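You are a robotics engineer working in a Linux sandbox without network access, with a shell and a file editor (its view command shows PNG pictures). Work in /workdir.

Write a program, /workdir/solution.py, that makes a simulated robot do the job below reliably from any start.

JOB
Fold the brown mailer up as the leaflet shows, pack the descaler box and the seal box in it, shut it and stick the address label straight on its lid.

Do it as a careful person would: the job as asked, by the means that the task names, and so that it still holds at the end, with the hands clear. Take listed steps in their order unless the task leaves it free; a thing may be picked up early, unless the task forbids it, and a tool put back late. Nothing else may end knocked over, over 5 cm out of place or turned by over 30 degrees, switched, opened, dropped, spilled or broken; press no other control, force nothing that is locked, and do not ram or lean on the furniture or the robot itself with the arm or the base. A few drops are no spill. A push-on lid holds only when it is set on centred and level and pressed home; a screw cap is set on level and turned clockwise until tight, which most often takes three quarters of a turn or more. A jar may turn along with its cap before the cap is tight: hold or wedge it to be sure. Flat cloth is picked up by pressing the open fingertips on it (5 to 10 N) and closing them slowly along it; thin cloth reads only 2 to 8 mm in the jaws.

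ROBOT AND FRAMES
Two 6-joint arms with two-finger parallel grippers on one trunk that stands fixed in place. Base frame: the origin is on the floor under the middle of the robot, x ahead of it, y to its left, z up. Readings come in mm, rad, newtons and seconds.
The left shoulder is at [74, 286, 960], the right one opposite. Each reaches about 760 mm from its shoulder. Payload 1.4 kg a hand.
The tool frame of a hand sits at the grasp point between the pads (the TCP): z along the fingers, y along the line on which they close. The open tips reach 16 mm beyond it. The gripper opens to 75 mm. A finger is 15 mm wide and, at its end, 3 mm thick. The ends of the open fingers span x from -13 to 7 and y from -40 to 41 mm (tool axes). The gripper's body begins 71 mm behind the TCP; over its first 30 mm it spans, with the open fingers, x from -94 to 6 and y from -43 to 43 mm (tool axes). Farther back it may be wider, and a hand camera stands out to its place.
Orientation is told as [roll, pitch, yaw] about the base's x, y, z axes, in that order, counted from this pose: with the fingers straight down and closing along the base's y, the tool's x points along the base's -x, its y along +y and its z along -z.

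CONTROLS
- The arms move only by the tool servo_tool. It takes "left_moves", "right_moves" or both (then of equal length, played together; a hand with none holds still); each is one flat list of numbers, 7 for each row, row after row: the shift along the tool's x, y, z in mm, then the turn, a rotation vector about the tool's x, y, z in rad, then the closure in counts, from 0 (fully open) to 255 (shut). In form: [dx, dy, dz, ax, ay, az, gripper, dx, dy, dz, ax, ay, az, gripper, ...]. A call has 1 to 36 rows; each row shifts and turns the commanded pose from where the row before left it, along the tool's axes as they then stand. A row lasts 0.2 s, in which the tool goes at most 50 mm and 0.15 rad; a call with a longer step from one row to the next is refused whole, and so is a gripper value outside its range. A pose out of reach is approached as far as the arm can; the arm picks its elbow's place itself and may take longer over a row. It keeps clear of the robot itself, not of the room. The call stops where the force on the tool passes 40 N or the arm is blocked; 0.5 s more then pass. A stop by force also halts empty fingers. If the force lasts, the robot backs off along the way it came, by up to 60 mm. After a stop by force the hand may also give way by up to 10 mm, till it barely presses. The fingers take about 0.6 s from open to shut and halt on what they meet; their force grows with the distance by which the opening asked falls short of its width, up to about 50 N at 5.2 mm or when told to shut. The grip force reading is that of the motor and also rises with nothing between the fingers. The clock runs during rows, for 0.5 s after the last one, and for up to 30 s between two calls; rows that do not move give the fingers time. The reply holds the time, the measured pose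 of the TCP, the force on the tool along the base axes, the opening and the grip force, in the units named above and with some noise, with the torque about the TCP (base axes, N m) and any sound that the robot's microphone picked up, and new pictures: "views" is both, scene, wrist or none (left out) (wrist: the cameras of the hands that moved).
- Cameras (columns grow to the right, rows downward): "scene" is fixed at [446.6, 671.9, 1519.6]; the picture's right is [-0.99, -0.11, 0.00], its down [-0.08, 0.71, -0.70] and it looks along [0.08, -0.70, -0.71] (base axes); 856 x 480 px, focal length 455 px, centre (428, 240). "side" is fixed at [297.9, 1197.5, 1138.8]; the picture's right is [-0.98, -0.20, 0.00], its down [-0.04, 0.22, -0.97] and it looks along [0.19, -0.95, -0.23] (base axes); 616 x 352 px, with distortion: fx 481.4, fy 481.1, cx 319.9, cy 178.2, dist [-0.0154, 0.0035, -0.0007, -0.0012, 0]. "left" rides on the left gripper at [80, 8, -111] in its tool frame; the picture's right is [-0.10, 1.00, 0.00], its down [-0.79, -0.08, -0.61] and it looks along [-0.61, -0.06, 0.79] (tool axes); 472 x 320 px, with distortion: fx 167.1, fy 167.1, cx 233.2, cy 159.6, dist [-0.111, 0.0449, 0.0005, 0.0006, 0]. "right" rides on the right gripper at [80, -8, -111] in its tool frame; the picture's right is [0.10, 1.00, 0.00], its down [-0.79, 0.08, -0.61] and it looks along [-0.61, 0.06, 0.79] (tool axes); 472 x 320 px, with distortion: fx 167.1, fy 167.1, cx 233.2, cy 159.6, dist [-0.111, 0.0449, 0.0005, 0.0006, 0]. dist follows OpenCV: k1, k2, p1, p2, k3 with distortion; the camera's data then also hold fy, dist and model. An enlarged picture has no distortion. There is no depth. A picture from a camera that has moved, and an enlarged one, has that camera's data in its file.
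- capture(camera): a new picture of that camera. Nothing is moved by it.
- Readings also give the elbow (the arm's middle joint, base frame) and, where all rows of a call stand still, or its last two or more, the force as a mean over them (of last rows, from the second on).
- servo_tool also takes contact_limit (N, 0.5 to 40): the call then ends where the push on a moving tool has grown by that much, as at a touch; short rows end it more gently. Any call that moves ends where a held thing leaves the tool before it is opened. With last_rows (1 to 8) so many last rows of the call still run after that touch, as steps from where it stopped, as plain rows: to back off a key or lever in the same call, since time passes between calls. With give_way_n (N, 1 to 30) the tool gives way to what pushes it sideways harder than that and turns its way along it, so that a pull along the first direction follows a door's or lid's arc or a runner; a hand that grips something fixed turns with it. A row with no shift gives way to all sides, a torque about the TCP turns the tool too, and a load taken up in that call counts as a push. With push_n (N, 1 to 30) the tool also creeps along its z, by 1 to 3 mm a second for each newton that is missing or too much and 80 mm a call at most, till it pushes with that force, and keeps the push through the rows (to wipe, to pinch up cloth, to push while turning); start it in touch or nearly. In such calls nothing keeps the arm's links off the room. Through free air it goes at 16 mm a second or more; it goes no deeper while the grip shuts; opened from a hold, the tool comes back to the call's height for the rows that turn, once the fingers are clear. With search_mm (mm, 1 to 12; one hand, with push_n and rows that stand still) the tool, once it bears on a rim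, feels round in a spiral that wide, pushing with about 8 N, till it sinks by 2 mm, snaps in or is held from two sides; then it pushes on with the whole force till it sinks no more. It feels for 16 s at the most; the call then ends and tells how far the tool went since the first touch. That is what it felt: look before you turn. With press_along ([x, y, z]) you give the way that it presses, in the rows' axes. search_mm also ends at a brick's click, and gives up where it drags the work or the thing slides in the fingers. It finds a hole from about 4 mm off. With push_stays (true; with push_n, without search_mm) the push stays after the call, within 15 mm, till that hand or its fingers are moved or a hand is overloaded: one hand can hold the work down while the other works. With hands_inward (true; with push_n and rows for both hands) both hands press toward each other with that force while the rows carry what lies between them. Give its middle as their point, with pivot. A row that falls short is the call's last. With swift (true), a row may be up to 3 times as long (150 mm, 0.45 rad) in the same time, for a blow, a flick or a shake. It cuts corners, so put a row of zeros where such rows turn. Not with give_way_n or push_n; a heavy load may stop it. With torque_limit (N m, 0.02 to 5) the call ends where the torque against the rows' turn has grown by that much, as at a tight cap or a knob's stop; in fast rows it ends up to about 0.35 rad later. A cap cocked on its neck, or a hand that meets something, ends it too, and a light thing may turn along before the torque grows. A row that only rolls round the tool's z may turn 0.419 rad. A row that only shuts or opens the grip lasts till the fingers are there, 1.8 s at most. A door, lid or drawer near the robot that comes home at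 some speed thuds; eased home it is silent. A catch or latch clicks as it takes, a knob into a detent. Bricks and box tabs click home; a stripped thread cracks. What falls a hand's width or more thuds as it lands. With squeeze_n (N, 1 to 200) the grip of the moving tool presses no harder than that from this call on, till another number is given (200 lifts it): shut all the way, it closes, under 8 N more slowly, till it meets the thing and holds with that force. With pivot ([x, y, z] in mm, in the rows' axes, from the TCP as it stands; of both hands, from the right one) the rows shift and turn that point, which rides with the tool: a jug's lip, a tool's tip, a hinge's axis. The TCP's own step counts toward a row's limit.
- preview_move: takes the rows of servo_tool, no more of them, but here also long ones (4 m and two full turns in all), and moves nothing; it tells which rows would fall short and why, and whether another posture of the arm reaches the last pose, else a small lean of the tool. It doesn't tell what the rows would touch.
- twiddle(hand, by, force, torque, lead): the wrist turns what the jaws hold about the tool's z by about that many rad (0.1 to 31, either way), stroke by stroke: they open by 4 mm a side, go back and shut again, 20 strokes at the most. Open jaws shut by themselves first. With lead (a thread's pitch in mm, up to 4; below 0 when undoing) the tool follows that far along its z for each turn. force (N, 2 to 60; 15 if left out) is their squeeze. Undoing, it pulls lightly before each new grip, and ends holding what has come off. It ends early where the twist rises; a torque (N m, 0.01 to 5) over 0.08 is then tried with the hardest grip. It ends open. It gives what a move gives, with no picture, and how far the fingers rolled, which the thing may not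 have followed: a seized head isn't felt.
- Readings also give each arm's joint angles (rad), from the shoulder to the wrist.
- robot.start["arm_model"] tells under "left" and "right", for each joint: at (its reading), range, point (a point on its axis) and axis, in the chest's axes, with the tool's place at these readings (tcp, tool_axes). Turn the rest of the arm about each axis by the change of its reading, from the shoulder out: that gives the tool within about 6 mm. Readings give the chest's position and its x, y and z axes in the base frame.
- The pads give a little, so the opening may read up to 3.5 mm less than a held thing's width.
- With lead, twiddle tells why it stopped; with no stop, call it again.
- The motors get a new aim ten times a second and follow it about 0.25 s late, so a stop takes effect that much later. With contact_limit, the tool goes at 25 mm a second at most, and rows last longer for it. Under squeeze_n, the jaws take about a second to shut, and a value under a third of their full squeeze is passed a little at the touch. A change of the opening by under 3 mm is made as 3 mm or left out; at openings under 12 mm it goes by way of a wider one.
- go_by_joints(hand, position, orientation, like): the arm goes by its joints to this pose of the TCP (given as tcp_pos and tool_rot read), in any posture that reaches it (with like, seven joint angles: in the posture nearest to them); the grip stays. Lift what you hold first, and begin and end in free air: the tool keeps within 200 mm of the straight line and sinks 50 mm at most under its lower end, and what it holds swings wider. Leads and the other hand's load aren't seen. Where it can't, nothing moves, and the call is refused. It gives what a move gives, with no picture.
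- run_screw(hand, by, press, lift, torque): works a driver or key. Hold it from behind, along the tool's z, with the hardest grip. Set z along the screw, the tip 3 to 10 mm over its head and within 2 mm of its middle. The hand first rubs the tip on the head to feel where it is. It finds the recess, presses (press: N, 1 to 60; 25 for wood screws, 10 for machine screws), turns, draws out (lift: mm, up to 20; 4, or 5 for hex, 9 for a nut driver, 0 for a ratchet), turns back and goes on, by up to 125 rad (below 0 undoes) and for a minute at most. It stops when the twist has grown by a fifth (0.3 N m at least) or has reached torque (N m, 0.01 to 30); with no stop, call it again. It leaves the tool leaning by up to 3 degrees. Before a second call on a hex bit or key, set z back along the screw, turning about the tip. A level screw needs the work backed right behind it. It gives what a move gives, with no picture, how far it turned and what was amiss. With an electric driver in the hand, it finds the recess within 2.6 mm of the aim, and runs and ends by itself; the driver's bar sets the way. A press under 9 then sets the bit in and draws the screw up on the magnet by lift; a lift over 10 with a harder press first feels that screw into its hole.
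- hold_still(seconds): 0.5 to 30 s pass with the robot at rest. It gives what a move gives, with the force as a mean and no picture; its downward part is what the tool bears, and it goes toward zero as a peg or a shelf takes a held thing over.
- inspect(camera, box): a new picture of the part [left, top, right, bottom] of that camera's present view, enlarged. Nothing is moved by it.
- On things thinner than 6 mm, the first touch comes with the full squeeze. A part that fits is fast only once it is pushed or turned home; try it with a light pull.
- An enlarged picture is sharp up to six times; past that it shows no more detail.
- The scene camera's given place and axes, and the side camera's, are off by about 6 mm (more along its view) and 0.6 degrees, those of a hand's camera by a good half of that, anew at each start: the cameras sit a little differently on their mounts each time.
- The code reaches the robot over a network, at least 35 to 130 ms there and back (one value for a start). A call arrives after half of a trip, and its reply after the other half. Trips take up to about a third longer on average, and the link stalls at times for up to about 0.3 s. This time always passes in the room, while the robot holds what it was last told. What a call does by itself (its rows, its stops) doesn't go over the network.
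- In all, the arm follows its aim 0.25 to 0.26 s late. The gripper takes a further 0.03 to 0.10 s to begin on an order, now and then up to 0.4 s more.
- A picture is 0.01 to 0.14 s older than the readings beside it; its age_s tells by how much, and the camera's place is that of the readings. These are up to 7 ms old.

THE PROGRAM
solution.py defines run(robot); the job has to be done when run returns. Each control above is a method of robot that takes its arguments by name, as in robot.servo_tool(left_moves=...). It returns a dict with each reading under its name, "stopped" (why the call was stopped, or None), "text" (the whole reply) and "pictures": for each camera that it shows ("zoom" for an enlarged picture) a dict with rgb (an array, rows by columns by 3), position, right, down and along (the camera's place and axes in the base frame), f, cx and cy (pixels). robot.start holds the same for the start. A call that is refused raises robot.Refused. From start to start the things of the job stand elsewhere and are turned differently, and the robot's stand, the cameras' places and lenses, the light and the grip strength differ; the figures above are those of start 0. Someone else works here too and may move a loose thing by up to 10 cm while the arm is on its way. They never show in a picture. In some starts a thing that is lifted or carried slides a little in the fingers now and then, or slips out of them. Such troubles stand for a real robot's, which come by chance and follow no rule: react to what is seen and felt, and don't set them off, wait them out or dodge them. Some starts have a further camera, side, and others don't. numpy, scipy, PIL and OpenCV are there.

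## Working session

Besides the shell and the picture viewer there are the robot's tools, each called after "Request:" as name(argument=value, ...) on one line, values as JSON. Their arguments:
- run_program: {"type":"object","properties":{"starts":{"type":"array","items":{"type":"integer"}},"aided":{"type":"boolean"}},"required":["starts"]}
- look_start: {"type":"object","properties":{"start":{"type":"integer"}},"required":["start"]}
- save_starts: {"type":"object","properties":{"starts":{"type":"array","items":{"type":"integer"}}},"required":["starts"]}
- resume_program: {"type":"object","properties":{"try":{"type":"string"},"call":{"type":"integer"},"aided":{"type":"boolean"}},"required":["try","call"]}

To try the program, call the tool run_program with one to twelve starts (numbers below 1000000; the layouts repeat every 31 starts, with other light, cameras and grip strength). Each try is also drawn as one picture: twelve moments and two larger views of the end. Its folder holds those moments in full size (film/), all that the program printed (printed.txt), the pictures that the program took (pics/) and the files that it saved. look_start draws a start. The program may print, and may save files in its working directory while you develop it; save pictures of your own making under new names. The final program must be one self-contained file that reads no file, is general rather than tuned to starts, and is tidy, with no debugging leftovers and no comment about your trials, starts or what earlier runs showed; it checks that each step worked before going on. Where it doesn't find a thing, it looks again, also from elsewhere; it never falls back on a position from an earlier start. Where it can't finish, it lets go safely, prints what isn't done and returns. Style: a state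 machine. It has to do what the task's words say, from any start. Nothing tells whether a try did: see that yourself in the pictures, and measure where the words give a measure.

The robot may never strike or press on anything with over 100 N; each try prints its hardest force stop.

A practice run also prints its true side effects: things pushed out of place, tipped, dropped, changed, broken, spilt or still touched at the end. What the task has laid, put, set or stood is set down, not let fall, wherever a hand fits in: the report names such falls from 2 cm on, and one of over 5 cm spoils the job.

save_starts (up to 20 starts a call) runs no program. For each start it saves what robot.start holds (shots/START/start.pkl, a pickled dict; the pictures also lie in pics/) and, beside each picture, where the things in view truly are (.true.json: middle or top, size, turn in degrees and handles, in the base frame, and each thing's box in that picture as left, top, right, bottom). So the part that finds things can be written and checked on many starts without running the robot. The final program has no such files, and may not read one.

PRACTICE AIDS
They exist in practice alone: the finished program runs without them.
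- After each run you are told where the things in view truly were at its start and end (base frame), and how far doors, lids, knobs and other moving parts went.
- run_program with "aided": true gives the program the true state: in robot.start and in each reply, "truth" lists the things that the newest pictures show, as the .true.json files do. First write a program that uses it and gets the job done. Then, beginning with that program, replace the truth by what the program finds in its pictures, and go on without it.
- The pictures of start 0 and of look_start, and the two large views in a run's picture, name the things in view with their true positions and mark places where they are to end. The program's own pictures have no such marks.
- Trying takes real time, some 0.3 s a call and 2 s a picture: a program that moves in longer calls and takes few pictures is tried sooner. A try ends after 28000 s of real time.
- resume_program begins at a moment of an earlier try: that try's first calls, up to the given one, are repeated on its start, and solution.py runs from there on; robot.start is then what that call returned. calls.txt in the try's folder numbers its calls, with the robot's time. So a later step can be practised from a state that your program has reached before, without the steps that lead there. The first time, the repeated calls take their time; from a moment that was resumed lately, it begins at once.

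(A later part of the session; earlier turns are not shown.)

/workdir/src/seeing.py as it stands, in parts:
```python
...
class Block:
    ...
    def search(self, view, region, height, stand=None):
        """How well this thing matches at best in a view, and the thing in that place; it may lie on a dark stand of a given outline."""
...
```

```bash
cd /workdir && cat src/seeing.py src/dev.py driver.py res.sh; cat src/mailer.py
```

```text
from cameras import *

# ---------------------------------------------------------------- seeing the folded mailer


def panel_edges(step=4.0):
    """For each panel, points round the edge of both its faces, and the way along the edge at each."""
    edges = {}
    for name, (*_, corners) in PANELS.items():
        points, ways = [], []
        for a, b in zip(corners, corners[1:] + corners[:1]):
            a, b = vec(*a, 0), vec(*b, 0)
            count = max(1, int(np.linalg.norm(b - a) / step))
            points += [a + (b - a) * (i + 0.5) / count for i in range(count)]
            ways += [unit(b - a)] * count
        edges[name] = np.vstack([points, points + CARD * Z]), np.vstack([ways, ways])
    return edges


def panel_rings():
    """Each panel's outline, with enough points on it to bend in a wide lens."""
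    return {name: np.array([vec(*a, CARD / 2) + vec(*np.subtract(b, a), 0) * t
                            for a, b in zip(corners, corners[1:] + corners[:1]) for t in (0, 0.25, 0.5, 0.75)])
            for name, (*_, corners) in PANELS.items()}


def panel_grids(step=14.0):
    """Points spread over each panel."""
    grid = np.mgrid[-240:240:step, -130:310:step].reshape(2, -1).T
    return {name: np.vstack([RINGS[name]] + [vec(*p, CARD / 2) for p in grid if cv2.pointPolygonTest(np.float32(corners), p, False) > 0])
            for name, (*_, corners) in PANELS.items()}


EDGES, RINGS = panel_edges(), panel_rings()
GRIDS = panel_grids()


class Mailer:
    """Where the mailer lies and how far each of its creases is folded, in degrees."""

    def __init__(self, place, angles=()):
        self.place, self.angles = place, {**dict.fromkeys(PANELS, 0.0), **dict(angles)}

    def changed(self, change, names):
        angles = {**self.angles, **{name: self.angles[name] + more for name, more in zip(names, change[3:])}}
        return Mailer(self.place.moved(*change[:3]), {**angles, "lid": min(90, angles["lid"])})

    def folded(self, angles, place=None):
        return Mailer(place or self.place, {**self.angles, **angles})

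    def gripping(self, panel, spot, skew, gap=0.0, flat_side=None):
        """The goal with a spot of a panel between the pads. The fingers point toward its crease and along skew;
        unless told otherwise, their flat side faces away from skew."""
        turn, shift = self.poses()[panel]
        axes = tool_axes(skew - PANELS[panel][2], -skew if flat_side is None else flat_side)
        return Goal(turn @ vec(*spot, CARD / 2) + shift, turn @ axes, gap, np.zeros(3))

    def poses(self):
        return {name: (self.place.axes @ turn, self.place(shift)) for name, (turn, shift) in panel_poses(self.angles).items()}

    def point(self, panel, u, v, w=CARD / 2):
        turn, shift = self.poses()[panel]
        return turn @ vec(u, v, w) + shift

    def edges(self):
        poses = self.poses()
        return (np.vstack([EDGES[name][0] @ turn.T + shift for name, (turn, shift) in poses.items()]),
                np.vstack([EDGES[name][1] @ turn.T for name, (turn, _) in poses.items()]))

    def spheres(self):
        points = np.vstack([GRIDS[name] @ turn.T + shift for name, (turn, shift) in self.poses().items()])
        return np.c_[points, np.full(len(points), 3.0)]

    def faces(self, finely=False):
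        return [(RINGS[name] + w * Z) @ turn.T + shift for name, (turn, shift) in self.poses().items()
                for w in ((-CARD / 2, CARD / 2) if finely else (0,))]

    def looks(self, view):
        """How much each pixel looks like this thing, the image in which its edges show, and the pixels that tell nothing."""
        camera = view.camera
        return camera.card(), camera.warmth(), view.hidden | camera.dark(2) | (cv2.dilate(camera.blue(), np.ones((9, 9))) > 0.6)


class Block:
    """A carton or the label: its size, its colour, and where the middle of its top lies."""

    def __init__(self, name, size, colour=None, place=None):
        self.name, self.size, self.colour, self.place = name, vec(*size), colour, place
        self.outline = np.array([(1, 1), (-1, 1), (-1, -1), (1, -1)]) * self.size[:2] / 2

    def at(self, place):
        return type(self)(self.name, self.size, self.colour, place)

    def changed(self, change, names):
        return self.at(self.place.moved(*change))

    def lines(self, count):
        top, share = np.c_[self.outline, np.zeros(4)], np.linspace(0, 1, count, endpoint=False)[:, None]
        bottom = top - self.size[2] * Z
        ends = [*zip(top, np.roll(top, -1, 0)), *zip(bottom, np.roll(bottom, -1, 0)), *zip(top, bottom)]
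        return [self.place(a + (b - a) * share) for a, b in ends[:12 if self.size[2] else 4]]

    def edges(self):
        lines = [line[2:-1:1 if k < 8 else 3] for k, line in enumerate(self.lines(20))]
        return np.vstack(lines), np.vstack([np.tile(unit(line[1] - line[0]), (len(line), 1)) for line in lines])

    def faces(self, finely=False):
        top = np.vstack(self.lines(4)[:4])
        return [top - depth * self.place.axes[:, 2] for depth in np.linspace(0, self.size[2], 1 + int(self.size[2] / 2))]

    def gaps(self, spheres):
        beyond = abs(self.place.local(spheres[:, :3]) + self.size[2] / 2 * Z) - self.size / 2
        return np.linalg.norm(np.maximum(beyond, 0), axis=1) + np.minimum(beyond.max(1), 0) - spheres[:, 3]

    def looks(self, view):
        tint = self.colour(view.camera)
        return np.clip(tint, 0, 1), tint, view.hidden

    def search(self, view, region, height, stand=None):
        """How well this thing matches at best in a view, and the thing in that place; it may lie on a dark stand of a given outline."""
        likeness, _, hidden = self.looks(view)
        against = 1 - likeness if stand is None else view.camera.black()
        score, place = match_shape(view.camera, np.float32((likeness - against) / 2 * (hidden == 0)), [self.outline],
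                                   12 if stand is None else stand, height, region, 3.0, range(-180, 0 if stand is None else 180, 6))
        return score, self.at(place)


class Sheet(Block):
    """The label in hand: it may turn and tilt about the spot by which it is held, and hang in the hand's shadow."""

    def changed(self, change, names):
        spot, (rise, bend, twist) = vec(0, -28, 0), change[3:]
        place = self.place.moved(*change[:3])
        place.axes = place.axes @ about(X, bend) @ about(Y, twist)
        place.origin = self.place(spot) + vec(*change[:2], rise) - place.axes @ spot
        return self.at(place)

    def looks(self, view):
        least = view.camera.filled(view.camera.image.min(2))
        pixels = view.camera.project(self.place(np.mgrid[-24:25:4, -8:36:4, :1].reshape(3, -1).T))
        tint = (least / np.percentile(sample(least, pixels), 70) - 0.4) / 0.5
        return np.clip(tint, 0, 1), tint, view.hidden


def silhouette(thing, camera, scale, finely=False):
    mask = np.zeros([int(n * scale) for n in camera.image.shape[:2]], np.uint8)
    for face in thing.faces(finely):
        cv2.fillPoly(mask, [np.int32(np.clip((camera.project(face) + 0.5) * scale - 0.5, -4000, 4000) * 16)], 1, shift=4)
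    return mask


class View:
    """A camera in its true place, and which of its pixels the robot hides."""

    def __init__(self, camera, hidden):
        self.camera, self.hidden = camera, np.uint8(hidden)


def surprise(change, spread):
    """How unlikely a change is. That of a measure in doubt is told in many small parts, lest it pass for an outlier."""
    share = change / spread
    return np.r_[share[:3], np.tile(0.4 * share[3:], 25)]


def cover_best(sights, thing, names, spread):
    """Moves a thing and what is doubtful of its shape, step by smaller step, till its silhouette covers its colour best."""
    change, ballots = np.zeros(len(spread)), []
    for camera, likeness, _, hidden in sights:
        scale = (200 if isinstance(thing, Mailer) else 470) / camera.image.shape[1]
        size = [int(n * scale) for n in camera.image.shape[1::-1]]
        ballots.append((camera, scale, cv2.resize((likeness - 0.5) * (hidden == 0), size, interpolation=cv2.INTER_AREA)))

    def merit(x):
        moved = thing.changed(x, names)
        return sum((votes * silhouette(moved, camera, scale)).sum() for camera, scale, votes in ballots) - 2 * (surprise(x, spread) ** 2).sum()

    best = merit(change)
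    for size in (1, 0.5, 0.25, 0.25, 0.12):
        for k in range(len(spread)):
            shares = np.arange(-3, 3.1, 0.25) if size == 1 and spread[k] > 30 else (-2, -1, -0.5, 0.5, 1, 2)
            for trial in [change + np.eye(len(spread))[k] * spread[k] * size * share for share in shares]:
                score = merit(trial)
                if score > best:
                    best, change = score, trial
    return change


def fit_outline(sights, thing, names, spread):
    """The thing with its outline laid on the edges in the pictures, and the share of that outline that was found."""
    change = cover_best(sights, thing, names, spread)
    for reach in (6, 4, 3, 2):
        guess, found, expected = thing.changed(change, names), [], 0
        points, ways = guess.edges()
        for camera, likeness, image, hidden in sights:
            cover = silhouette(guess, camera, 2.0, True)
            pixels, normals = camera.normals(points, ways)
            normals *= np.where(sample(cover, 2 * (pixels + 3 * normals) + 0.5) > 0, -1, 1)[:, None]
            covered = [sample(cover, 2 * (pixels + k * normals) + 0.5) > 0 for k in (-3, 0.9, 2, 4)]
            seen = covered[0] & ~np.any(covered[1:], 0) & camera.shows(pixels) & (sample(hidden, pixels) == 0)
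            if seen.sum() > 10:
                edges, fall = find_edges(image, pixels[seen], normals[seen], reach)
                clear = (fall > 0.2 * np.percentile(fall, 75)) & (sample(likeness, edges - 3 * normals[seen]) > 0.2)
                found.append((camera, np.flatnonzero(seen)[clear], edges[clear], normals[seen][clear]))
                expected += seen.sum()
        if not found:
            return thing, 0.0

        def misfit(x):
            points = thing.changed(x, names).edges()[0]
            return np.concatenate([((camera.project(points[used]) - edges) * normals).sum(1)
                                   for camera, used, edges, normals in found] + [surprise(x, spread)])

        fit = least_squares(misfit, change, loss="cauchy", f_scale=max(0.7, reach / 4), x_scale=spread, ftol=1e-4)
        change = fit.x
    return thing.changed(change, names), (abs(fit.fun[:sum(len(used) for _, used, *_ in found)]) < 1.5).sum() / expected


def fit_thing(views, thing, doubts, drift=8.0):
    """The thing as the views show it, and the share of its outline found; the doubts tell how far each measure may be off.
    Where the fit is poor, the thing is also sought closer to where it should be, and farther from there."""
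    sights, best = [(view.camera, *thing.looks(view)) for view in views], (thing, -1.0)
    for reach in (drift, drift / 4, drift + 30):
        found, share = fit_outline(sights, thing, list(doubts), vec(reach, reach, min(10, reach / 2.5), *doubts.values()))
        if share > best[1] + 0.08:
            best = found, share
        if best[1] > 0.6:
            break
    return best


class Eyes:
    """Takes pictures and puts their cameras in their true places."""

    def __init__(self, hands):
        self.hands, self.robot = hands, hands.robot
        self.gains = {name: colour_gains(name, self.robot.start["pictures"][name]) for name in ("scene", *SIGN)}
        self.scene = Camera(self.robot.start["pictures"]["scene"], self.gains["scene"])
        self.scene_error = np.zeros(6), self.scene.position

    def picture(self, name):
        return Camera(self.robot.capture(camera=name)["pictures"][name], self.gains[name])

    def share_hidden(self, spheres):
        """How much of the table the spheres hide from the scene camera."""
        rays = np.mgrid[220:700:30, -400:500:30, TABLE:TABLE + 1].reshape(3, -1).T - self.scene.position
        rays /= np.linalg.norm(rays, axis=1, keepdims=True)
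        centres = spheres[:, :3] - self.scene.position
        return ((centres**2).sum(1) - (rays @ centres.T) ** 2 < (spheres[:, 3] + 15) ** 2).any(1).mean()

    def robot_mask(self, camera, sides):
        mask = np.zeros(camera.image.shape[:2], np.uint8)
        for arm in (self.hands[side] for side in sides):
            for sphere in arm_spheres(arm.side, arm.joints + arm.errors[:6], arm.gap):
                centre = sphere[:3] + arm.errors[6:9]
                depth = (centre - camera.position) @ camera.axes[:, 2]
                if depth > 1.5 * sphere[3]:
                    radius = (sphere[3] + 5) / depth * camera.focal[0] + 2
                    cv2.circle(mask, [int(v) for v in camera.project(centre)], int(radius), 1, -1)
        return mask

    def hand_view(self, side):
        arm, camera = self.hands[side], self.picture(side)
        true = true_camera(arm, camera, joints_of_picture(arm, camera), arm.errors)
        hidden = hand_mask(in_hand(camera, side, arm.errors[11:]), arm.gap) | self.robot_mask(true, set(SIGN) - {side})
        return View(true, hidden)

    def scene_view(self, centre=None, half=300.0):
        if centre is None:
            camera = self.picture("scene")
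        else:
            given = self.scene.moved(*self.scene_error)
            pixels = given.project(centre + half * np.array([X, -X, Y, -Y, 0.8 * Z]))
            size = vec(*self.scene.image.shape[1::-1])
            box = np.r_[np.clip(pixels.min(0), 0, size - 40), np.clip(pixels.max(0), 40, size)]
            camera = Camera(self.robot.inspect(camera="scene", box=[int(v) for v in box])["pictures"]["zoom"], self.gains["scene"])
        camera = camera.moved(*self.scene_error)
        return View(camera, self.robot_mask(camera, SIGN))
"""experiment helpers: a spying robot, checkpoints for resume, dry runs"""
import pickle,glob,os,sys,traceback,json
from job import *
np.set_printoptions(precision=1,suppress=True,linewidth=200)
SHORT={'front wall':'F','back wall':'B','right front ear':'rfe','left front ear':'lfe','right back ear':'rbe','left back ear':'lbe','right outer wall':'RO','left outer wall':'LO','right wall top':'RT','left wall top':'LT','right inner wall':'RI','left inner wall':'LI','lid':'LID','tuck flap':'TF','right lid wing':'rw','left lid wing':'lw'}
KNOWN={'stopped','text','time_s','pictures','truth','chest position','chest axes'}
class Spy:
    def __init__(s,robot): s.robot=robot;s.start=dict(robot.start);s.start['pictures']={**pickle.load(open('/workdir/shots/12/start.pkl','rb'))['pictures'],**robot.start.get('pictures',{})};s.n=0;s.truth=robot.start.get('truth');s.Refused=robot.Refused;s.last=robot.start;s.log=[];s.known={}
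    def __getattr__(s,name):
        def call(**k):
            r=getattr(s.robot,name)(**k);s.n+=1
            if r.get('truth'): s.truth=r['truth'];s.known.update(s.things())
            if 'left_tcp_pos' in r:
                s.last=r;extra={k:v for k,v in r.items() if k not in KNOWN and not k.startswith(('left_','right_')) and 'joints allow' not in k and k!='stops so far'}
                if extra: print('   #%d extra'%s.n,extra)
            s.log.append((s.n,name,s.angles(),r.get('time_s')))
            return r
        return call
    def things(s):
        t=s.truth;t=t['things'] if isinstance(t,dict) else t
        return {x['name']:x for x in t or []}
    def angles(s):
        now=s.things();th={**s.known,**now};m=th.get('brown mailer',{})
        return '%s y%d%s '%(','.join(str(int(v)) for v in m.get('centre',[])),m.get('yaw',0),' t%d'%m['tilt'] if m.get('tilt') else '')+' '.join('%s%s%d'%(SHORT.get(n[13:],n[13:]),'=' if n in now else '?',t['now']) for n,t in sorted(th.items()) if 'now' in t and abs(t['now'])>=1)
class Stop(Exception): pass
class Dev(Job):
    dry=False
    def __init__(s,robot):
        s.spy=Spy(robot);Job.__init__(s,s.spy);s.spy.wrenches=[];take=s.hands.take
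        def spying(reply):
            s.spy.wrenches+=[(s.spy.n-1,h,a.aim.copy(),a.joints.copy(),a.wrench) for h,a in s.hands.arms.items() if hasattr(a,'wrench')];return take(reply)
        s.hands.take=spying
    def show(s,tag,*sides):
        o='#%d %s'%(s.spy.n,tag);f=lambda v:','.join('%.0f'%x for x in v)
        for h in sides:
            a=s.hands[h];M=s.mailer.place.axes if s.mailer else np.eye(3);o+=' |%s e%s F%s'%(h[0],f(-a.miss()[:3]@M),f(a.push()@M))+' o%.0f'%np.linalg.norm(arm_points(h,a.aim)[0]-arm_points(h,a.joints)[0])+(' g%.1f'%a.gap if abs(a.gap-a.goal.gap)>1.5 else '')
        print(o,'|',s.spy.angles())
    def tell(s,tag=''):
        m=s.mailer;print('   seen',tag,m.place.origin[:2],'%.1f'%m.place.yaw,' '.join('%s=%.0f'%(''.join(w[0] for w in n.split()) if ' ' in n else n,a) for n,a in m.angles.items() if abs(a)>=1))
    def look(s,*a,**k):
        s.drift=k.get('drift',a[1] if len(a)>1 else 8.0)
        if not s.dry: Job.look(s,*a,**k)
    def note_look(s,views,mailer,share,sure):
        m=mailer;print('#%d   seen q%.2f'%(s.spy.n,share),m.place.origin[:2],'%.1f'%m.place.yaw,' '.join('%s=%.0f'%(''.join(w[0] for w in n.split()) if ' ' in n else n,m.angles[n]) for n in sure),'|',s.spy.angles());s.overlay(views,'v',mailer)
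        pickle.dump(([(dict(vars(v.camera),image=np.uint8(v.camera.image)),v.hidden) for v in views],s.mailer,dict(sure),s.drift,mailer,share,s.spy.angles(),getattr(s,'reached','')),open('look_%04d.pkl'%s.spy.n,'wb'))
    def note_trouble(s):
        msg='#%d TROUBLE %s %s'%(s.spy.n,sys.exc_info()[1],[l.strip().split(', line ')[-1] for l in traceback.format_exc().split('\n') if 'File' in l][1:-1]);print(msg);s.troubles_seen=getattr(s,'troubles_seen',[])+['#%d %s: %s'%(s.spy.n,getattr(s,'reached',''),str(sys.exc_info()[1])[:90])]
        s.show('trouble','left','right')
        if s.mailer: s.snap()
        if len(s.troubles_seen)>=getattr(s,'most',99): raise Stop()
    def note(s,text,thing=None,view=None):
        if not text: return
        if thing is not None:
            t={**s.spy.known,**s.spy.things()}.get(thing.name);text+=' %s %.1f'%(thing.place.origin,thing.place.yaw)
            if t: text+=' true %s %s'%(t['centre'],t['yaw'])
        print('#%d %s'%(s.spy.n,text))
        if view is not None and not s.dry: s.overlay([view],'t',thing)
    def checkpoint(s,name):
        if s.dry: return
        st={k:v for k,v in vars(s).items() if k not in('spy','hands','eyes')}
        pickle.dump((s.spy.n,st,s.hands.arms,{k:v for k,v in vars(s.eyes).items() if k not in('hands','robot')}),open('cp_%s.pkl'%name,'wb'));print('checkpoint',name,'call',s.spy.n)
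    def mark(s,name):
        s.marks=getattr(s,'marks',Counter());s.marks[name]+=1;s.show('MARK '+name+' t%.0f'%s.spy.last.get('time_s',0));s.reached=name;s.checkpoint(name+(str(s.marks[name]) if s.marks[name]>1 else ''))
        if name==getattr(s,'until',None): raise Stop()
    def restore(s,run,name):
        s.spy.n,st,s.hands.arms,ey=pickle.load(open(sorted(glob.glob('/workdir/runs/%s*/cp_%s.pkl'%(run,name)),key=len)[0],'rb'));st.pop('dry',0);[st.pop(k,0) for k in('touching','most','until','troubles_seen')];vars(s).update(st);vars(s.eyes).update(ey)
        if s.dry: return s.spy.robot.set(s.hands.arms)
        for h,a in s.hands.arms.items():
            a.read(s.spy.start)
            if np.linalg.norm(a.push()+a.wrench[:3])>7: g=a.goal;print('DESYNC',h,a.push(),a.wrench[:3]);a.resync();a.holding or s.hands.move(**{h:g})
    def snap(s,cam='scene',centre=None,half=220):
        if s.dry: return
        if cam in SIGN: return s.eyes.picture(cam)
        c=s.eyes.scene if cam=='scene' else s.cams.get(cam) or Camera(pickle.load(open('/workdir/shots/0/start.pkl','rb'))['pictures']['side'])
        P=s.mailer.place(0,0,50) if centre is None else centre;x,y=c.project(P);h=half/((P-c.position)@c.axes[:,2])*c.focal[0];H,W=c.image.shape[:2]
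        s.spy.inspect(camera=cam,box=[int(max(0,x-h*1.3)),int(max(0,y-h)),int(min(W,x+h*1.3)),int(min(H,y+h))])
    def overlay(s,views,name,thing=None):
        for i,v in enumerate(views):
            im=np.ascontiguousarray(np.uint8(v.camera.image[...,::-1]));k=2 if im.shape[1]<500 else 1;im=cv2.resize(im,None,fx=k,fy=k)
            for p in v.camera.project((thing or s.mailer).edges()[0][::2]): cv2.circle(im,tuple(int(x) for x in np.clip((p+.5)*k,-9,5000)),0,(0,0,255),-1)
            cv2.imwrite('ov_%04d_%s%d.png'%(s.spy.n,name,i),im)
def experiment(f,quiet=False):
    def run(robot):
        d=Dev(robot);d.dry=getattr(robot,'dry',False) is True
        d.cams={k:Camera(v) for k,v in robot.start.get('pictures',{}).items() if k in('scene','side')}
        out=sys.stdout
        if quiet and not d.dry: sys.stdout=open('log.txt','w')
        try: f(d)
        except Stop: pass
        except Trouble as e:
            msg='TROUBLE %s %s'%(e,[l.strip().split(', line ')[-1] for l in traceback.format_exc().split('\n') if 'File' in l][1:-1]);print(msg)
            if sys.stdout is not out: print(msg,file=out)
            d.show('trouble','left','right');d.snap()
        finally:
            sys.stdout.flush();sys.stdout=out
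            if quiet: print('reached',getattr(d,'reached',None),*getattr(d,'troubles_seen',[]),sep='\n')
            if not d.dry: pickle.dump(d.spy.log,open('log.pkl','wb'));pickle.dump(d.spy.wrenches,open('wrench.pkl','wb'))
    return run
def quietly(f): return experiment(f,True)
import sys; sys.path.insert(0,'/workdir/src')
from dev import *
@quietly
def run(d):
    d.touching=tuple(PANELS);d.most=3;d.until=None
    d.work(d.fetching)
#!/bin/bash
# res.sh RUN checkpoint [until] : writes a resuming solution.py, prints the call
st=$(echo $2 | sed 's/[0-9]*$//')
cat > /workdir/solution.py <<EOT
import sys; sys.path.insert(0,'/workdir/src')
from dev import *
@quietly
def run(d):
    d.restore('$1','$2');d.most=3;d.until='$3'
    d.work(d.$st)
EOT
grep "checkpoint $2 call" /workdir/runs/$1/log.txt
from geometry import *

# ---------------------------------------------------------------- the mailer
# Its own axes: u to its right, v toward its lid, from the middle of its floor.

CARD = 3.0
WALL = 63.0
HALF_DEPTH, HALF_WIDTH, EAR_HINGE, WING_HINGE = 61.5, 98.3, 94.8, 87.0
LID_HINGE, FLAP_HINGE, FLAP_EDGE, SIDE_EDGE = 124.4, 244.6, 303.0, 230.3
SIGN = {"left": -1, "right": 1}


def symmetric(half):
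    return half + [(-u, v) for u, v in half[::-1]]


def panel_table():
    """name: (parent, a point of the hinge, the way in which the panel lies from it, corners)"""
    ear = [(EAR_HINGE, 64.5), (149, 64.5), (153, 68.5), (153, 106), (129, 120), (EAR_HINGE, 122)]
    wing = [(WING_HINGE, 128), (100, 131), (115, 140), (130, 158), (142, 178), (142, 220), (WING_HINGE, 238)]
    panels = {
        "floor": (None, (0, 0), Y, symmetric([(HALF_WIDTH, -HALF_DEPTH), (HALF_WIDTH, HALF_DEPTH)])),
        "front": ("floor", (0, -HALF_DEPTH), -Y, symmetric([(95, -LID_HINGE), (95, -HALF_DEPTH)])),
        "back": ("floor", (0, HALF_DEPTH), Y, symmetric([(95, HALF_DEPTH), (95, LID_HINGE)])),
        "lid": ("back", (0, LID_HINGE), Y, symmetric([(88, LID_HINGE), (88, FLAP_HINGE)])),
        "flap": ("lid", (0, FLAP_HINGE), Y, symmetric([(83, FLAP_HINGE), (83, 283), (77, 297), (63, FLAP_EDGE)])),
    }
    for side, s in SIGN.items():
        for name, parent, hinge, corners in (
                ("front ear", "front", EAR_HINGE, [(u, -v) for u, v in ear[::-1]]),
                ("back ear", "back", EAR_HINGE, ear),
                ("wing", "lid", WING_HINGE, wing),
                ("outer", "floor", HALF_WIDTH, [(HALF_WIDTH, -63), (161.4, -63), (161.4, 63), (HALF_WIDTH, 63)]),
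                ("rim", f"{side} outer", 161.4, [(161.4, -59), (168.2, -59), (168.2, 59), (161.4, 59)]),
                ("inner", f"{side} rim", 168.2, [(168.2, -59), (230, -56), (230, 56), (168.2, 59)])):
            panels[f"{side} {name}"] = parent, (s * hinge, 0), s * X, [(s * u, v) for u, v in corners[::s]]
    return panels


PANELS = panel_table()


def crease_length(panel):
    _, _, outward, corners = PANELS[panel]
    return np.ptp(np.array(corners) @ np.cross(outward, Z)[:2])


def panel_poses(angles):
    """For each panel the turn and shift that take its points from the flat blank to the folded mailer."""
    poses = {}
    for name, (parent, hinge, outward, _) in PANELS.items():
        turn, shift = poses.get(parent, (np.eye(3), np.zeros(3)))
        fold, pivot = about(np.cross(outward, Z), angles.get(name, 0.0)), vec(*hinge, CARD / 2)
        poses[name] = turn @ fold, shift + turn @ (pivot - fold @ pivot)
    return poses


def blank_outline(step=3.0):
    """Points on the flat blank's upper edge, and the way along the edge (card on the left) at each."""
    lines = [[(11, -124.4), (95, -124.4)], [(95, -122), (129, -120), (153, -106), (153, -68.5)],
             [(168.2, -59), (230, -56), (230, -48)], [(230, -17), (230, 17)], [(230, 48), (230, 56), (168.2, 59)],
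             [(153, 68.5), (153, 106), (129, 120), (105, 121.4)], [(115, 140), (130, 158), (142, 178), (142, 220), (90, 237)],
             [(83, 247), (83, 283), (77, 297), (63, 303), (0, 303)]]
    points, ways = [], []
    for line in lines + [[(-u, v) for u, v in line[::-1]] for line in lines]:
        for a, b in zip(line, line[1:]):
            a, b = vec(*a, CARD), vec(*b, CARD)
            count = max(1, int(np.linalg.norm(b - a) / step))
            points += [a + (b - a) * (i + 0.5) / count for i in range(count)]
            ways += [unit(b - a)] * count
    return np.array(points), np.array(ways)
```

```bash
cd /workdir && ls runs/122_start132 runs/122_start132/pics | head -60; sed -n '/MARK.*surveying/,$p' runs/122_start132/log.txt | cut -c1-220 | grep -v '^ *$' | head -120
```

```text
runs/122_start132:
calls.txt
cp_calibrating.pkl
cp_fetching.pkl
cp_fetching2.pkl
cp_folding_left_ears.pkl
cp_folding_right_ears.pkl
cp_packing.pkl
cp_packing2.pkl
cp_packing3.pkl
cp_packing4.pkl
cp_packing5.pkl
cp_packing6.pkl
cp_packing7.pkl
cp_packing8.pkl
cp_packing9.pkl
cp_placing.pkl
cp_placing2.pkl
cp_placing3.pkl
cp_placing4.pkl
cp_placing_for_packing.pkl
cp_raising_back.pkl
cp_raising_back2.pkl
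cp_raising_front.pkl
cp_raising_front2.pkl
cp_raising_left_side.pkl
cp_raising_left_side2.pkl
cp_raising_right_side.pkl
cp_raising_right_side2.pkl
cp_rolling_left_side.pkl
cp_rolling_right_side.pkl
cp_surveying.pkl
film
film.png
log.pkl
log.txt
look_0108.pkl
look_0127.pkl
look_0142.pkl
look_0158.pkl
look_0187.pkl
look_0201.pkl
look_0226.pkl
look_0240.pkl
look_0252.pkl
look_0284.pkl
look_0312.pkl
look_0328.pkl
look_0367.pkl
look_0384.pkl
look_0412.pkl
look_0439.pkl
look_0475.pkl
look_0494.pkl
look_0539.pkl
look_0554.pkl
look_0595.pkl
look_0600.pkl
look_0602.pkl
look_0631.pkl
#494 MARK surveying t758 | 430,173,741 y-55 B?89 F?89 lbe=89 lfe=89 LI=99 LO=89 LT=80 LID?-2 rbe?89 rfe?89 RI?96 RO?89 RT?82
checkpoint surveying call 494
#497 address label from (480, -220): 0.89 [ 580. -233.  827.] 162
#500    close 0.92 1.00 [ 579.2 -235.7  827. ] 163.3 true [583.0, -231.0, 827.0] 163.0
#503 seal box from (480, -220): 0.85 [ 604. -146.  770.] -12
#506    close 0.92 0.76 [ 608.3 -140.7  770. ] -16.3 true [611.0, -137.0, 761.0] 163.0
#506 MARK packing t782 | 430,173,741 y-55 B?89 F=89 lbe?89 lfe?89 LI?99 LO?89 LT?80 LID=-2 rbe=89 rfe=89 RI=96 RO=89 RT=82
checkpoint packing call 506
#509 descaler box from (480, -220): 0.53 [631. -65. 772.] -12
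#512    close 0.88 1.00 [632.6 -59.7 772. ] -16.7 true [635.0, -55.0, 762.0] 163.0
#512 grasp 11 (0, 38, 6, 0)
#519    before 0.84 [612.1 -80.6 772. ] -19.8 true [612.0, -76.0, 762.0] 160.0
#520 MARK packing t799 | 430,173,741 y-55 B=89 F?89 lbe?89 lfe?89 LI?99 LO?89 LT?80 LID=-2 rbe=89 rfe=89 RI=96 RO=89 RT=82
checkpoint packing2 call 520
#523    close 0.88 1.00 [609.8 -81.4 772. ] -19.8 true [612.0, -76.0, 762.0] 160.0
#523 grasp 12 (0, 38, 0, 0)
#528    before 0.94 [612.  -81.1 772. ] -19.9 true [612.0, -76.0, 762.0] 160.0
#534 astride |r e-4,8,1 F1,0,-4 o29 | 430,173,741 y-55 B=89 F=89 lbe?89 lfe?89 LI?99 LO?89 LT?80 LID=-2 rbe=89 rfe=89 RI=96 RO=89 RT=82
#535 closed |r e-0,2,1 F1,1,-4 o25 g49.3 | 430,173,741 y-55 B=89 F=89 lbe?89 lfe?89 LI?99 LO?89 LT?80 LID=-2 rbe=89 rfe=89 RI=96 RO=89 RT=82
#539   seen q0.84 [426.8 171. ] -54.9 lid=-1 | 430,173,741 y-55 B=89 F=89 lbe=89 lfe=89 LI=99 LO=89 LT=80 LID=-2 rbe?89 rfe?89 RI?96 RO?89 RT=82
#542 over |r e0,1,-0 F0,0,1 o7 g49.3 | 430,173,741 y-55 B=89 F=89 lbe=89 lfe=89 LI=99 LO=89 LT=80 LID=-2 rbe?89 rfe?89 RI=96 RO?89 RT=82
#546 back |r e-0,-2,-0 F0,0,0 o5 g49.3 | 431,174,741 y-55 B=89 F=89 lbe=89 lfe=89 LI=99 LO=89 LT=80 LID=-2 rbe=89 rfe?89 RI=96 RO?89 RT?82
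#547 down |r e1,-3,-0 F-0,2,-4 o23 g49.3 | 432,175,742 y-55 B=89 F=89 lbe=89 lfe=89 LI=99 LO=89 LT=80 LID=-2 rbe=89 rfe?89 RI=96 RO=89 RT?82
#549 MARK packing t840 | 432,175,741 y-55 B=89 F=89 lbe=89 lfe=89 LI=99 LO=89 LT=80 LID=-2 rbe?89 rfe=89 RI?96 RO?89 RT=82
checkpoint packing3 call 549
#552    close 0.91 0.90 [418.2 205.3 763. ] -143.7 true [423.0, 206.0, 753.0] -144.0
#554   seen q0.99 [428.1 172.7] -55.3 lid=-1 | 432,175,741 y-55 B=89 F=89 lbe=89 lfe=89 LI=99 LO=89 LT=80 LID=-2 rbe?89 rfe?89 RI?96 RO?89 RT=82
#554 in box u 59 v -35 askew -178
#554 MARK packing t847 | 432,175,741 y-55 B=89 F=89 lbe=89 lfe=89 LI=99 LO=89 LT=80 LID=-2 rbe?89 rfe?89 RI?96 RO?89 RT=82
checkpoint packing4 call 554
#557    close 0.88 0.60 [ 609.7 -121.3  770. ] -16.4 true [609.0, -130.0, 775.0] 171.0
#557 grasp 12 (0, 38, 0, 0)
#564    before 0.44 [ 611.  -134.8  770. ] -29.7 true [609.0, -130.0, 775.0] 171.0
#565 MARK packing t866 | 432,175,741 y-55 B?89 F=89 lbe?89 lfe?89 LI?99 LO?89 LT?80 LID=-2 rbe=89 rfe=89 RI=96 RO=89 RT=82
checkpoint packing5 call 565
#568    close 0.84 0.58 [ 610.4 -120.5  770. ] -14.5 true [609.0, -130.0, 775.0] 171.0
#568 grasp 12 (0, 38, 0, 0)
#573    before 0.47 [ 611.  -133.3  770. ] -27.5 true [609.0, -130.0, 775.0] 171.0
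#574 MARK packing t885 | 432,175,741 y-55 B?89 F=89 lbe?89 lfe?89 LI?99 LO?89 LT?80 LID=-2 rbe=89 rfe=89 RI=96 RO=89 RT=82
checkpoint packing6 call 574
#577    close 0.82 0.41 [ 608.9 -118.9  770. ] -9.0 true [609.0, -130.0, 775.0] 171.0
#577 grasp 12 (0, 38, 0, 0)
#581    before 0.49 [ 611.9 -128.9  770. ] -20.8 true [609.0, -130.0, 775.0] 171.0
#588 astride |r e-0,-0,1 F0,0,-1 o7 | 432,175,741 y-55 B=89 F=89 lbe?89 lfe?89 LI?99 LO?89 LT?80 LID=-2 rbe=89 rfe=89 RI=96 RO=89 RT=82
Trouble in packing: the right hand closed on nothing
#589 TROUBLE the right hand closed on nothing ['174, in packing', '174, in <genexpr>', '236, in fetch', '171, in pick']
#589 trouble |l e0,-0,-1 F0,-0,1 o1 |r e1,-0,1 F0,1,-1 o7 g17.7 | 432,175,741 y-55 B=89 F=89 lbe?89 lfe?89 LI?99 LO?89 LT?80 LID=-2 rbe=89 rfe=89 RI=96 RO=89 RT=82
#595   seen q0.98 [428.2 172.5] -55.3  | 432,175,741 y-55 B?89 F?89 lbe=89 lfe=89 LI=99 LO=89 LT=80 LID?-2 rbe?89 rfe?89 RI?96 RO?89 RT?82
#600   seen q0.96 [428.3 172.5] -55.2 lid=-1 | 432,175,741 y-55 B?89 F=89 lbe=89 lfe=89 LI=99 LO=89 LT=80 LID=-2 rbe?89 rfe?89 RI?96 RO?89 RT=82
#602   seen q0.95 [428.3 172.5] -55.2 lid=-1 | 432,175,741 y-55 B?89 F=89 lbe=89 lfe=89 LI=99 LO=89 LT=80 LID=-2 rbe?89 rfe?89 RI?96 RO?89 RT=82
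#603 MARK packing t937 | 432,175,741 y-55 B?89 F?89 lbe=89 lfe=89 LI=99 LO=89 LT=80 LID?-2 rbe?89 rfe?89 RI?96 RO?89 RT?82
checkpoint packing7 call 603
#606    close 0.85 0.59 [ 612.3 -111.4  770. ] -21.1 true [611.0, -123.0, 775.0] 159.0
#606 grasp 12 (0, 38, 0, 0)
#610    before 0.67 [ 699.5 -178.5  770. ] -22.2 true [611.0, -123.0, 775.0] 159.0
#611 MARK packing t955 | 432,175,741 y-55 B?89 F=89 lbe?89 lfe?89 LI?99 LO?89 LT?80 LID=-2 rbe=89 rfe=89 RI=96 RO=89 RT=82
checkpoint packing8 call 611
#614    close 0.82 0.57 [ 613.  -112.6  770. ] -20.7 true [611.0, -123.0, 775.0] 159.0
#614 grasp 12 (0, 38, 0, 0)
#621    before 0.49 [ 613.3 -121.2  770. ] -32.2 true [611.0, -123.0, 775.0] 159.0
#624 astride |r e-0,-1,0 F0,0,-0 o3 | 432,175,741 y-55 B=89 F=89 lbe?89 lfe?89 LI?99 LO?89 LT?80 LID=-2 rbe=89 rfe=89 RI=96 RO=89 RT=82
Trouble in packing: the right hand closed on nothing
#625 TROUBLE the right hand closed on nothing ['174, in packing', '174, in <genexpr>', '236, in fetch', '171, in pick']
#625 trouble |l e-1,0,1 F0,0,-1 o1 |r e1,1,1 F-0,-0,-0 o5 g17.4 | 432,175,741 y-55 B=89 F=89 lbe?89 lfe?89 LI?99 LO?89 LT?80 LID=-2 rbe=89 rfe=89 RI=96 RO=89 RT=82
#631   seen q0.97 [428.2 172.6] -55.3  | 432,175,741 y-55 B?89 F?89 lbe=89 lfe=89 LI=99 LO=89 LT=80 LID?-2 rbe?89 rfe?89 RI?96 RO?89 RT?82
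#636   seen q0.96 [428.3 172.6] -55.1 lid=-1 | 432,175,741 y-55 B?89 F=89 lbe=89 lfe=89 LI=99 LO=89 LT=80 LID=-2 rbe?89 rfe?89 RI?96 RO?89 RT=82
#638   seen q0.96 [428.3 172.6] -55.2 lid=-1 | 432,175,741 y-55 B?89 F=89 lbe=89 lfe=89 LI=99 LO=89 LT=80 LID=-2 rbe?89 rfe?89 RI?96 RO?89 RT=82
#639 MARK packing t1006 | 432,175,741 y-55 B?89 F?89 lbe=89 lfe=89 LI=99 LO=89 LT=80 LID?-2 rbe?89 rfe?89 RI?96 RO?89 RT?82
checkpoint packing9 call 639
#642    close 0.77 0.37 [ 615.6 -102.3  770. ] -32.0 true [615.0, -115.0, 775.0] 148.0
#645    close 0.49 0.24 [ 616.4 -118.5  770. ] -54.3 true [615.0, -115.0, 775.0] 148.0
#648 seal box from (480, -220): 0.80 [ 619. -116.  770.] -30
#651    close 0.64 0.27 [ 613.8 -115.7  770. ] -61.5 true [615.0, -115.0, 775.0] 148.0
#654    close 0.68 0.39 [ 640.7 -121.4  770. ] -15.1 true [615.0, -115.0, 775.0] 148.0
#657 seal box from (580, -330): 0.35 [ 620. -115.  770.] -42
#660 seal box from (600, -130): 0.54 [ 616. -119.  770.] -48
#663    close 0.78 0.39 [ 614.3 -101.6  770. ] -32.0 true [615.0, -115.0, 775.0] 148.0
#666    close 0.50 0.34 [ 609.1 -128.   770. ] -32.5 true [615.0, -115.0, 775.0] 148.0
#669 seal box from (350, -330): 0.27 [ 402. -547.  770.] -120
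#672 seal box from (350, -130): 0.69 [ 630. -122.  770.] -30
#675    close 0.65 0.33 [ 614.3 -112.4  770. ] -56.2 true [615.0, -115.0, 775.0] 148.0
#678    close 0.69 0.39 [ 622.3 -108.   770. ] -32.7 true [615.0, -115.0, 775.0] 148.0
#681 seal box from (430, 40): 0.27 [239.   0. 770.] -30
Trouble in packing: the seal box was not found
#681 TROUBLE the seal box was not found ['174, in packing', '174, in <genexpr>', '225, in fetch']
#681 trouble |l e0,-0,1 F0,0,-0 o1 |r e1,2,-4 F-0,-1,1 o4 | 432,175,741 y-55 B=89 F=89 lbe?89 lfe?89 LI?99 LO?89 LT=80 LID=-2 rbe=89 rfe=89 RI=96 RO=89 RT=82
```

```bash
cd /workdir && sed -n '/MARK.*surveying/,$p' runs/122_start126/log.txt | cut -c1-110 | grep -v 'seen q\|checkpoint' | head -24; python3 - <<'E'
import glob,re,numpy as np
for f in sorted(glob.glob('runs/*/log.txt')):
    prev=None
    for l in open(f):
        m=re.search(r'(close|before) .* true \[(.*?)\] (\S+)',l)
        if not m: continue
        p=np.array(eval(m[2]));y=float(m[3])
        if m[1]=='before' and prev is not None and np.linalg.norm(p-prev[0])>5: print(f.split('/')[1],l.split()[0],prev[0],prev[1],'->',(p-prev[0]),round(np.linalg.norm(p-prev[0])),y-prev[1])
        prev=p,y
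E
cat mock.py | head -70
```

```text
#522 MARK surveying t788 | 422,165,741 y-55 B?90 F?89 lbe?89 lfe?89 LI?98 LO?89 LT?81 LID?-12 rbe?89 rfe?89 RI
#525 address label from (480, -220): 0.44 [505. -89. 827.] 144
#528 address label from (580, -330): 0.38 [ 671. -454.  827.] 84
#531 address label from (600, -130): 0.81 [505. -89. 827.] -42
#534    close 0.89 1.00 [504.1 -87.9 827. ] -39.3 true [498.0, -93.0, 827.0] -39.0
#537 seal box from (480, -220): 0.90 [ 442. -170.  770.] -42
#540    close 0.91 0.63 [ 440.2 -167.6  770. ] -39.4 true [436.0, -168.0, 761.0] -39.0
#540 MARK packing t830 | 422,165,741 y-55 B=90 F=89 lbe?89 lfe?89 LI?98 LO?89 LT?81 LID=-12 rbe=89 rfe=89 RI=9
#543 descaler box from (480, -220): 0.92 [ 388. -233.  772.] -42
#546    close 0.91 1.00 [ 388.3 -232.8  772. ] -39.4 true [382.0, -234.0, 762.0] -39.0
#546 grasp 12 (0, 38, 0, 0)
#550    before 0.98 [ 400.5 -204.5  772. ] -41.0 true [392.0, -206.0, 762.0] -41.0
#551 MARK packing t850 | 422,165,741 y-55 B?90 F=89 lbe?89 lfe?89 LI?98 LO?89 LT?81 LID?-12 rbe=89 rfe=89 RI=9
#554    close 0.91 1.00 [ 397.8 -205.1  772. ] -40.5 true [392.0, -206.0, 762.0] -41.0
#554 grasp 12 (0, 38, 0, 0)
#560    before 0.85 [ 399.6 -205.8  772. ] -40.6 true [392.0, -206.0, 762.0] -41.0
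#565 astride |r e1,2,18 F6,4,-14 o21 | 422,165,741 y-55 B=90 F=89 lbe?89 lfe?89 LI?98 LO?89 LT?81 LID=-12 rbe=
#566 closed |r e2,12,18 F4,2,-11 o23 g48.8 | 422,165,741 y-55 B=90 F=89 lbe?89 lfe?89 LI?98 LO?89 LT?81 LID=-1
#575 over |r e3,-0,-2 F-0,-0,2 o11 g48.8 | 423,166,741 y-55 B=90 F=89 lbe=89 lfe=89 LI=98 LO=89 LT=81 LID=-12 
#581 back |r e-4,4,5 F1,0,-1 o14 g48.8 | 424,168,741 y-56 B=90 F=89 lbe=89 lfe=89 LI=98 LO=89 LT=81 LID=-12 rb
#582 down |r e-5,6,17 F1,2,-7 o49 g48.8 | 425,168,741 y-56 B=90 F=89 lbe=89 lfe=89 LI=98 LO=89 LT=81 LID=-12 r
Trouble in packing: the descaler box did not come down on the mailer's floor
#582 TROUBLE the descaler box did not come down on the mailer's floor ['177, in packing']
#582 trouble |l e-1,-1,1 F0,0,-1 o2 |r e-5,6,17 F1,2,-7 o49 g48.8 | 425,168,741 y-56 B=90 F=89 lbe=89 lfe=89 L
095_start0 #642 [ 586. -335.  761.] -17.0 -> [-10. -64.   0.] 65 1.0
115_start72 #648 [544. -91. 761.] -83.0 -> [-77. -10.   0.] 78 0.0
115_start81 #552 [ 549. -176.  761.] 57.0 -> [43. -8.  0.] 44 0.0
117_start87 #568 [ 457. -169.  761.] 80.0 -> [ 65. -16.   0.] 67 -1.0
117_start91 #587 [ 504. -162.  761.] 76.0 -> [ 61. -36.   0.] 71 -3.0
122_start126 #550 [ 382. -234.  762.] -39.0 -> [10. 28.  0.] 30 -2.0
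122_start130 #620 [ 475. -314.  761.] -167.0 -> [-38.  60.   0.] 71 0.0
122_start132 #519 [635. -55. 762.] 163.0 -> [-23. -21.   0.] 31 -3.0
"""dry run: python3 mock.py START ; ideal arms, drawn pictures; reports clearances"""
import sys,glob,json,pickle,runpy,os; sys.path.insert(0,'/workdir/src')
import dev
from dev import *
class Mock:
    dry=True
    class Refused(Exception): pass
    def __init__(s,n):
        s.start=pickle.load(open(f'/workdir/shots/{n}/start.pkl','rb'));s.r=dict(s.start);s.k=0
        s.c={h:[*arm_points(h,Arm(h,s.r).joints)[:2],0] for h in SIGN};s.job=None
    def set(s,arms):
        s.c={h:[*arm_points(h,a.aim)[:2],255*(1-a.goal.gap/75)] for h,a in arms.items()}
    def out(s):
        for h,c in s.c.items():
            p,R=c[:2]
            if s.job and h in s.loaded: p,R,_=arm_points(h,s.loaded[h])
            s.r[h+'_tcp_pos']=list(p);s.r[h+'_tool_rot']=list(Rotation.from_matrix(R*[-1,1,-1]).as_euler('xyz'));s.r[h+'_finger_gap']=75*(1-c[2]/255)
        return dict(s.r,stopped=None,text='')
    loaded={}
    def __getattr__(s,n): return lambda **k:s.out()
def play(self,steps,options):
    """ideal motion, with checks"""
    w={};job=JOB[0];job.spy.n+=1;self.heard+='click, click'
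    for goals in (dict(zip(steps,row)) for row in zip(*steps.values())):
        for h,g in goals.items():
            a=self[h];a.goal=g;a.trim=np.zeros(6);a.aim=a.aim_for(g);a.joints=a.joints_for(g);a.gap=max(g.gap,49 if len(a.load) and a.holding else 2.3)
            for q in(a.aim,a.joints):
                if joint_room(q)<.1: w[h+' reach']=min(w.get(h+' reach',(9,)),(round(joint_room(q),2),str(np.degrees(q).round())))
            if min(a.aim[4],np.pi-a.aim[4])<.2: w[h+' singular']=1
        def low(k,v,lim):
            if v<lim: w[k]=min(w.get(k,99),round(v))
        sp={h:arm_spheres(h,self[h].aim,self[h].gap) for h in SIGN};low('arms(aim)',gap_between(*sp.values()),5)
        for h in steps: low(h+' trunk',gap_to_trunk(sp[h]),0)
        sp={h:arm_spheres(h,self[h].joints,self[h].gap) for h in SIGN};low('arms',gap_between(*sp.values()),20)
        for h in steps:
            g=goals[h];P=hand_points(g.gap)@g.axes.T+g.position;low(h+' table',min(P[:,2].min(),(sp[h][:29,2]-sp[h][:29,3]).min())-TABLE,-.5)
            if getattr(job,'reached','') not in('surveying*','packing','peeling_label','sticking_label') and sp[h][:,1].min()<110 and not any(x.name=='find' for x in traceback.extract_stack()):
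                ne=np.vstack([sp[h],job.mailer.spheres()]) if job.mailer and getattr(job,'reached','') not in('fetching','calibrating') else sp[h];ne=ne[(ne[:,1]<110)&(ne[:,2]<900)]
                if len(ne): low(h+' feeder',min(b.gaps(ne).min() for b in FEEDERS),12)
            if job.mailer:
                for name,(T,sh) in job.mailer.poses().items():
                    if name in getattr(job,'touching',()) or not any(abs(job.mailer.angles[k])>5 for k in chain(name)): continue
                    L=(sp[h][:,:3]-sh)@T;poly=np.float32(PANELS[name][3]);near=abs(L[:,2]-1.5)<sp[h][:,3]+1
                    for l,r in zip(L[near],sp[h][near,3]):
                        if r>11: low(h+' '+name,np.hypot(max(0,-cv2.pointPolygonTest(poly,(l[0],l[1]),True)),l[2]-1.5)-r-1.5,0)
    if w:
        f=[x for x in traceback.extract_stack() if x.filename.endswith(('job.py','solution.py','skills.py','folding.py','packing.py'))][-1];key=(f.name,f.lineno,tuple(w))
        if key not in SAID or os.environ.get('ALL'): print('MOCK',getattr(job,'reached','')[:14],f.name,f.lineno,str(w).replace('np.float64',''),file=sys.stderr)
        SAID.add(key)
SAID=set()
def layout(n):
    t=json.load(open(f'/workdir/shots/{n}/pics/000_scene.true.json'));t={x['name']:x for x in (t['things'] if isinstance(t,dict) else t)}
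    x=t['address label'];yaw=x['yaw'];yaw+=180*(about(Z,yaw)[:,1]@(vec(*x['centre'])-vec(*t['seal box']['centre']))<0)
    p=Frame(*x['centre'][:2],yaw,827)
    return LABEL.at(p),[Block("feeder",(120,118,75),place=p.within(0,38)),Block("board",(160,340,12),place=p.within(0,-68,-75))],[b.at(Frame(*t[b.name]['centre'][:2],t[b.name]['yaw'],752+b.size[2])) for b in(DESCALER,SEALS)]
FEEDERS=[b for n in range(31) for b in layout(n)[1]+layout(n)[2] if max(l[:,1].max() for l in b.lines(2))>-60]
def chain(n): return [] if n is None else [n]+chain(PANELS[n][0])
def hand_points(gap):
    P=[(x,s*(gap/2+y),z) for s in(-1,1) for x,z,t in((7,16,3),(-7,16,3),(-22,-3,8),(-44,-23,15),(-64,-36,20),(-101,-47,25),(7,-50,25),(7,-70,27),(-94,-70,27)) for y in(0,t)]
    return np.array(P+[(x,y,z) for x in(-94,6) for y in(-43,43) for z in(-71,-101)]+[(x,y,z) for x in(70,105) for y in(-22,22) for z in(-100,-136)],float)
JOB=[]
if __name__=='__main__':
    Hands.play=play;Hands.settle=lambda *a,**k:None;Arm.correct=lambda *a,**k:None;Hands.wait=lambda *a,**k:None
    init=Dev.__init__
    def init2(s,r): init(s,r);JOB.append(s)
    Dev.__init__=init2;n=int(sys.argv[1]) if len(sys.argv)>1 else 0
    def fb(s):
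        s.park('left','right');x,y,a=json.load(open('/workdir/truepose.json'))[n];s.mailer=s.mailer or Mailer(Frame(x,y,np.degrees(a)))
    def find(s,thing,stand=None):
        label,_,cs=layout(n);x=s.seen.get(thing.name) or {b.name:b for b in[label]+cs}[thing.name]
```

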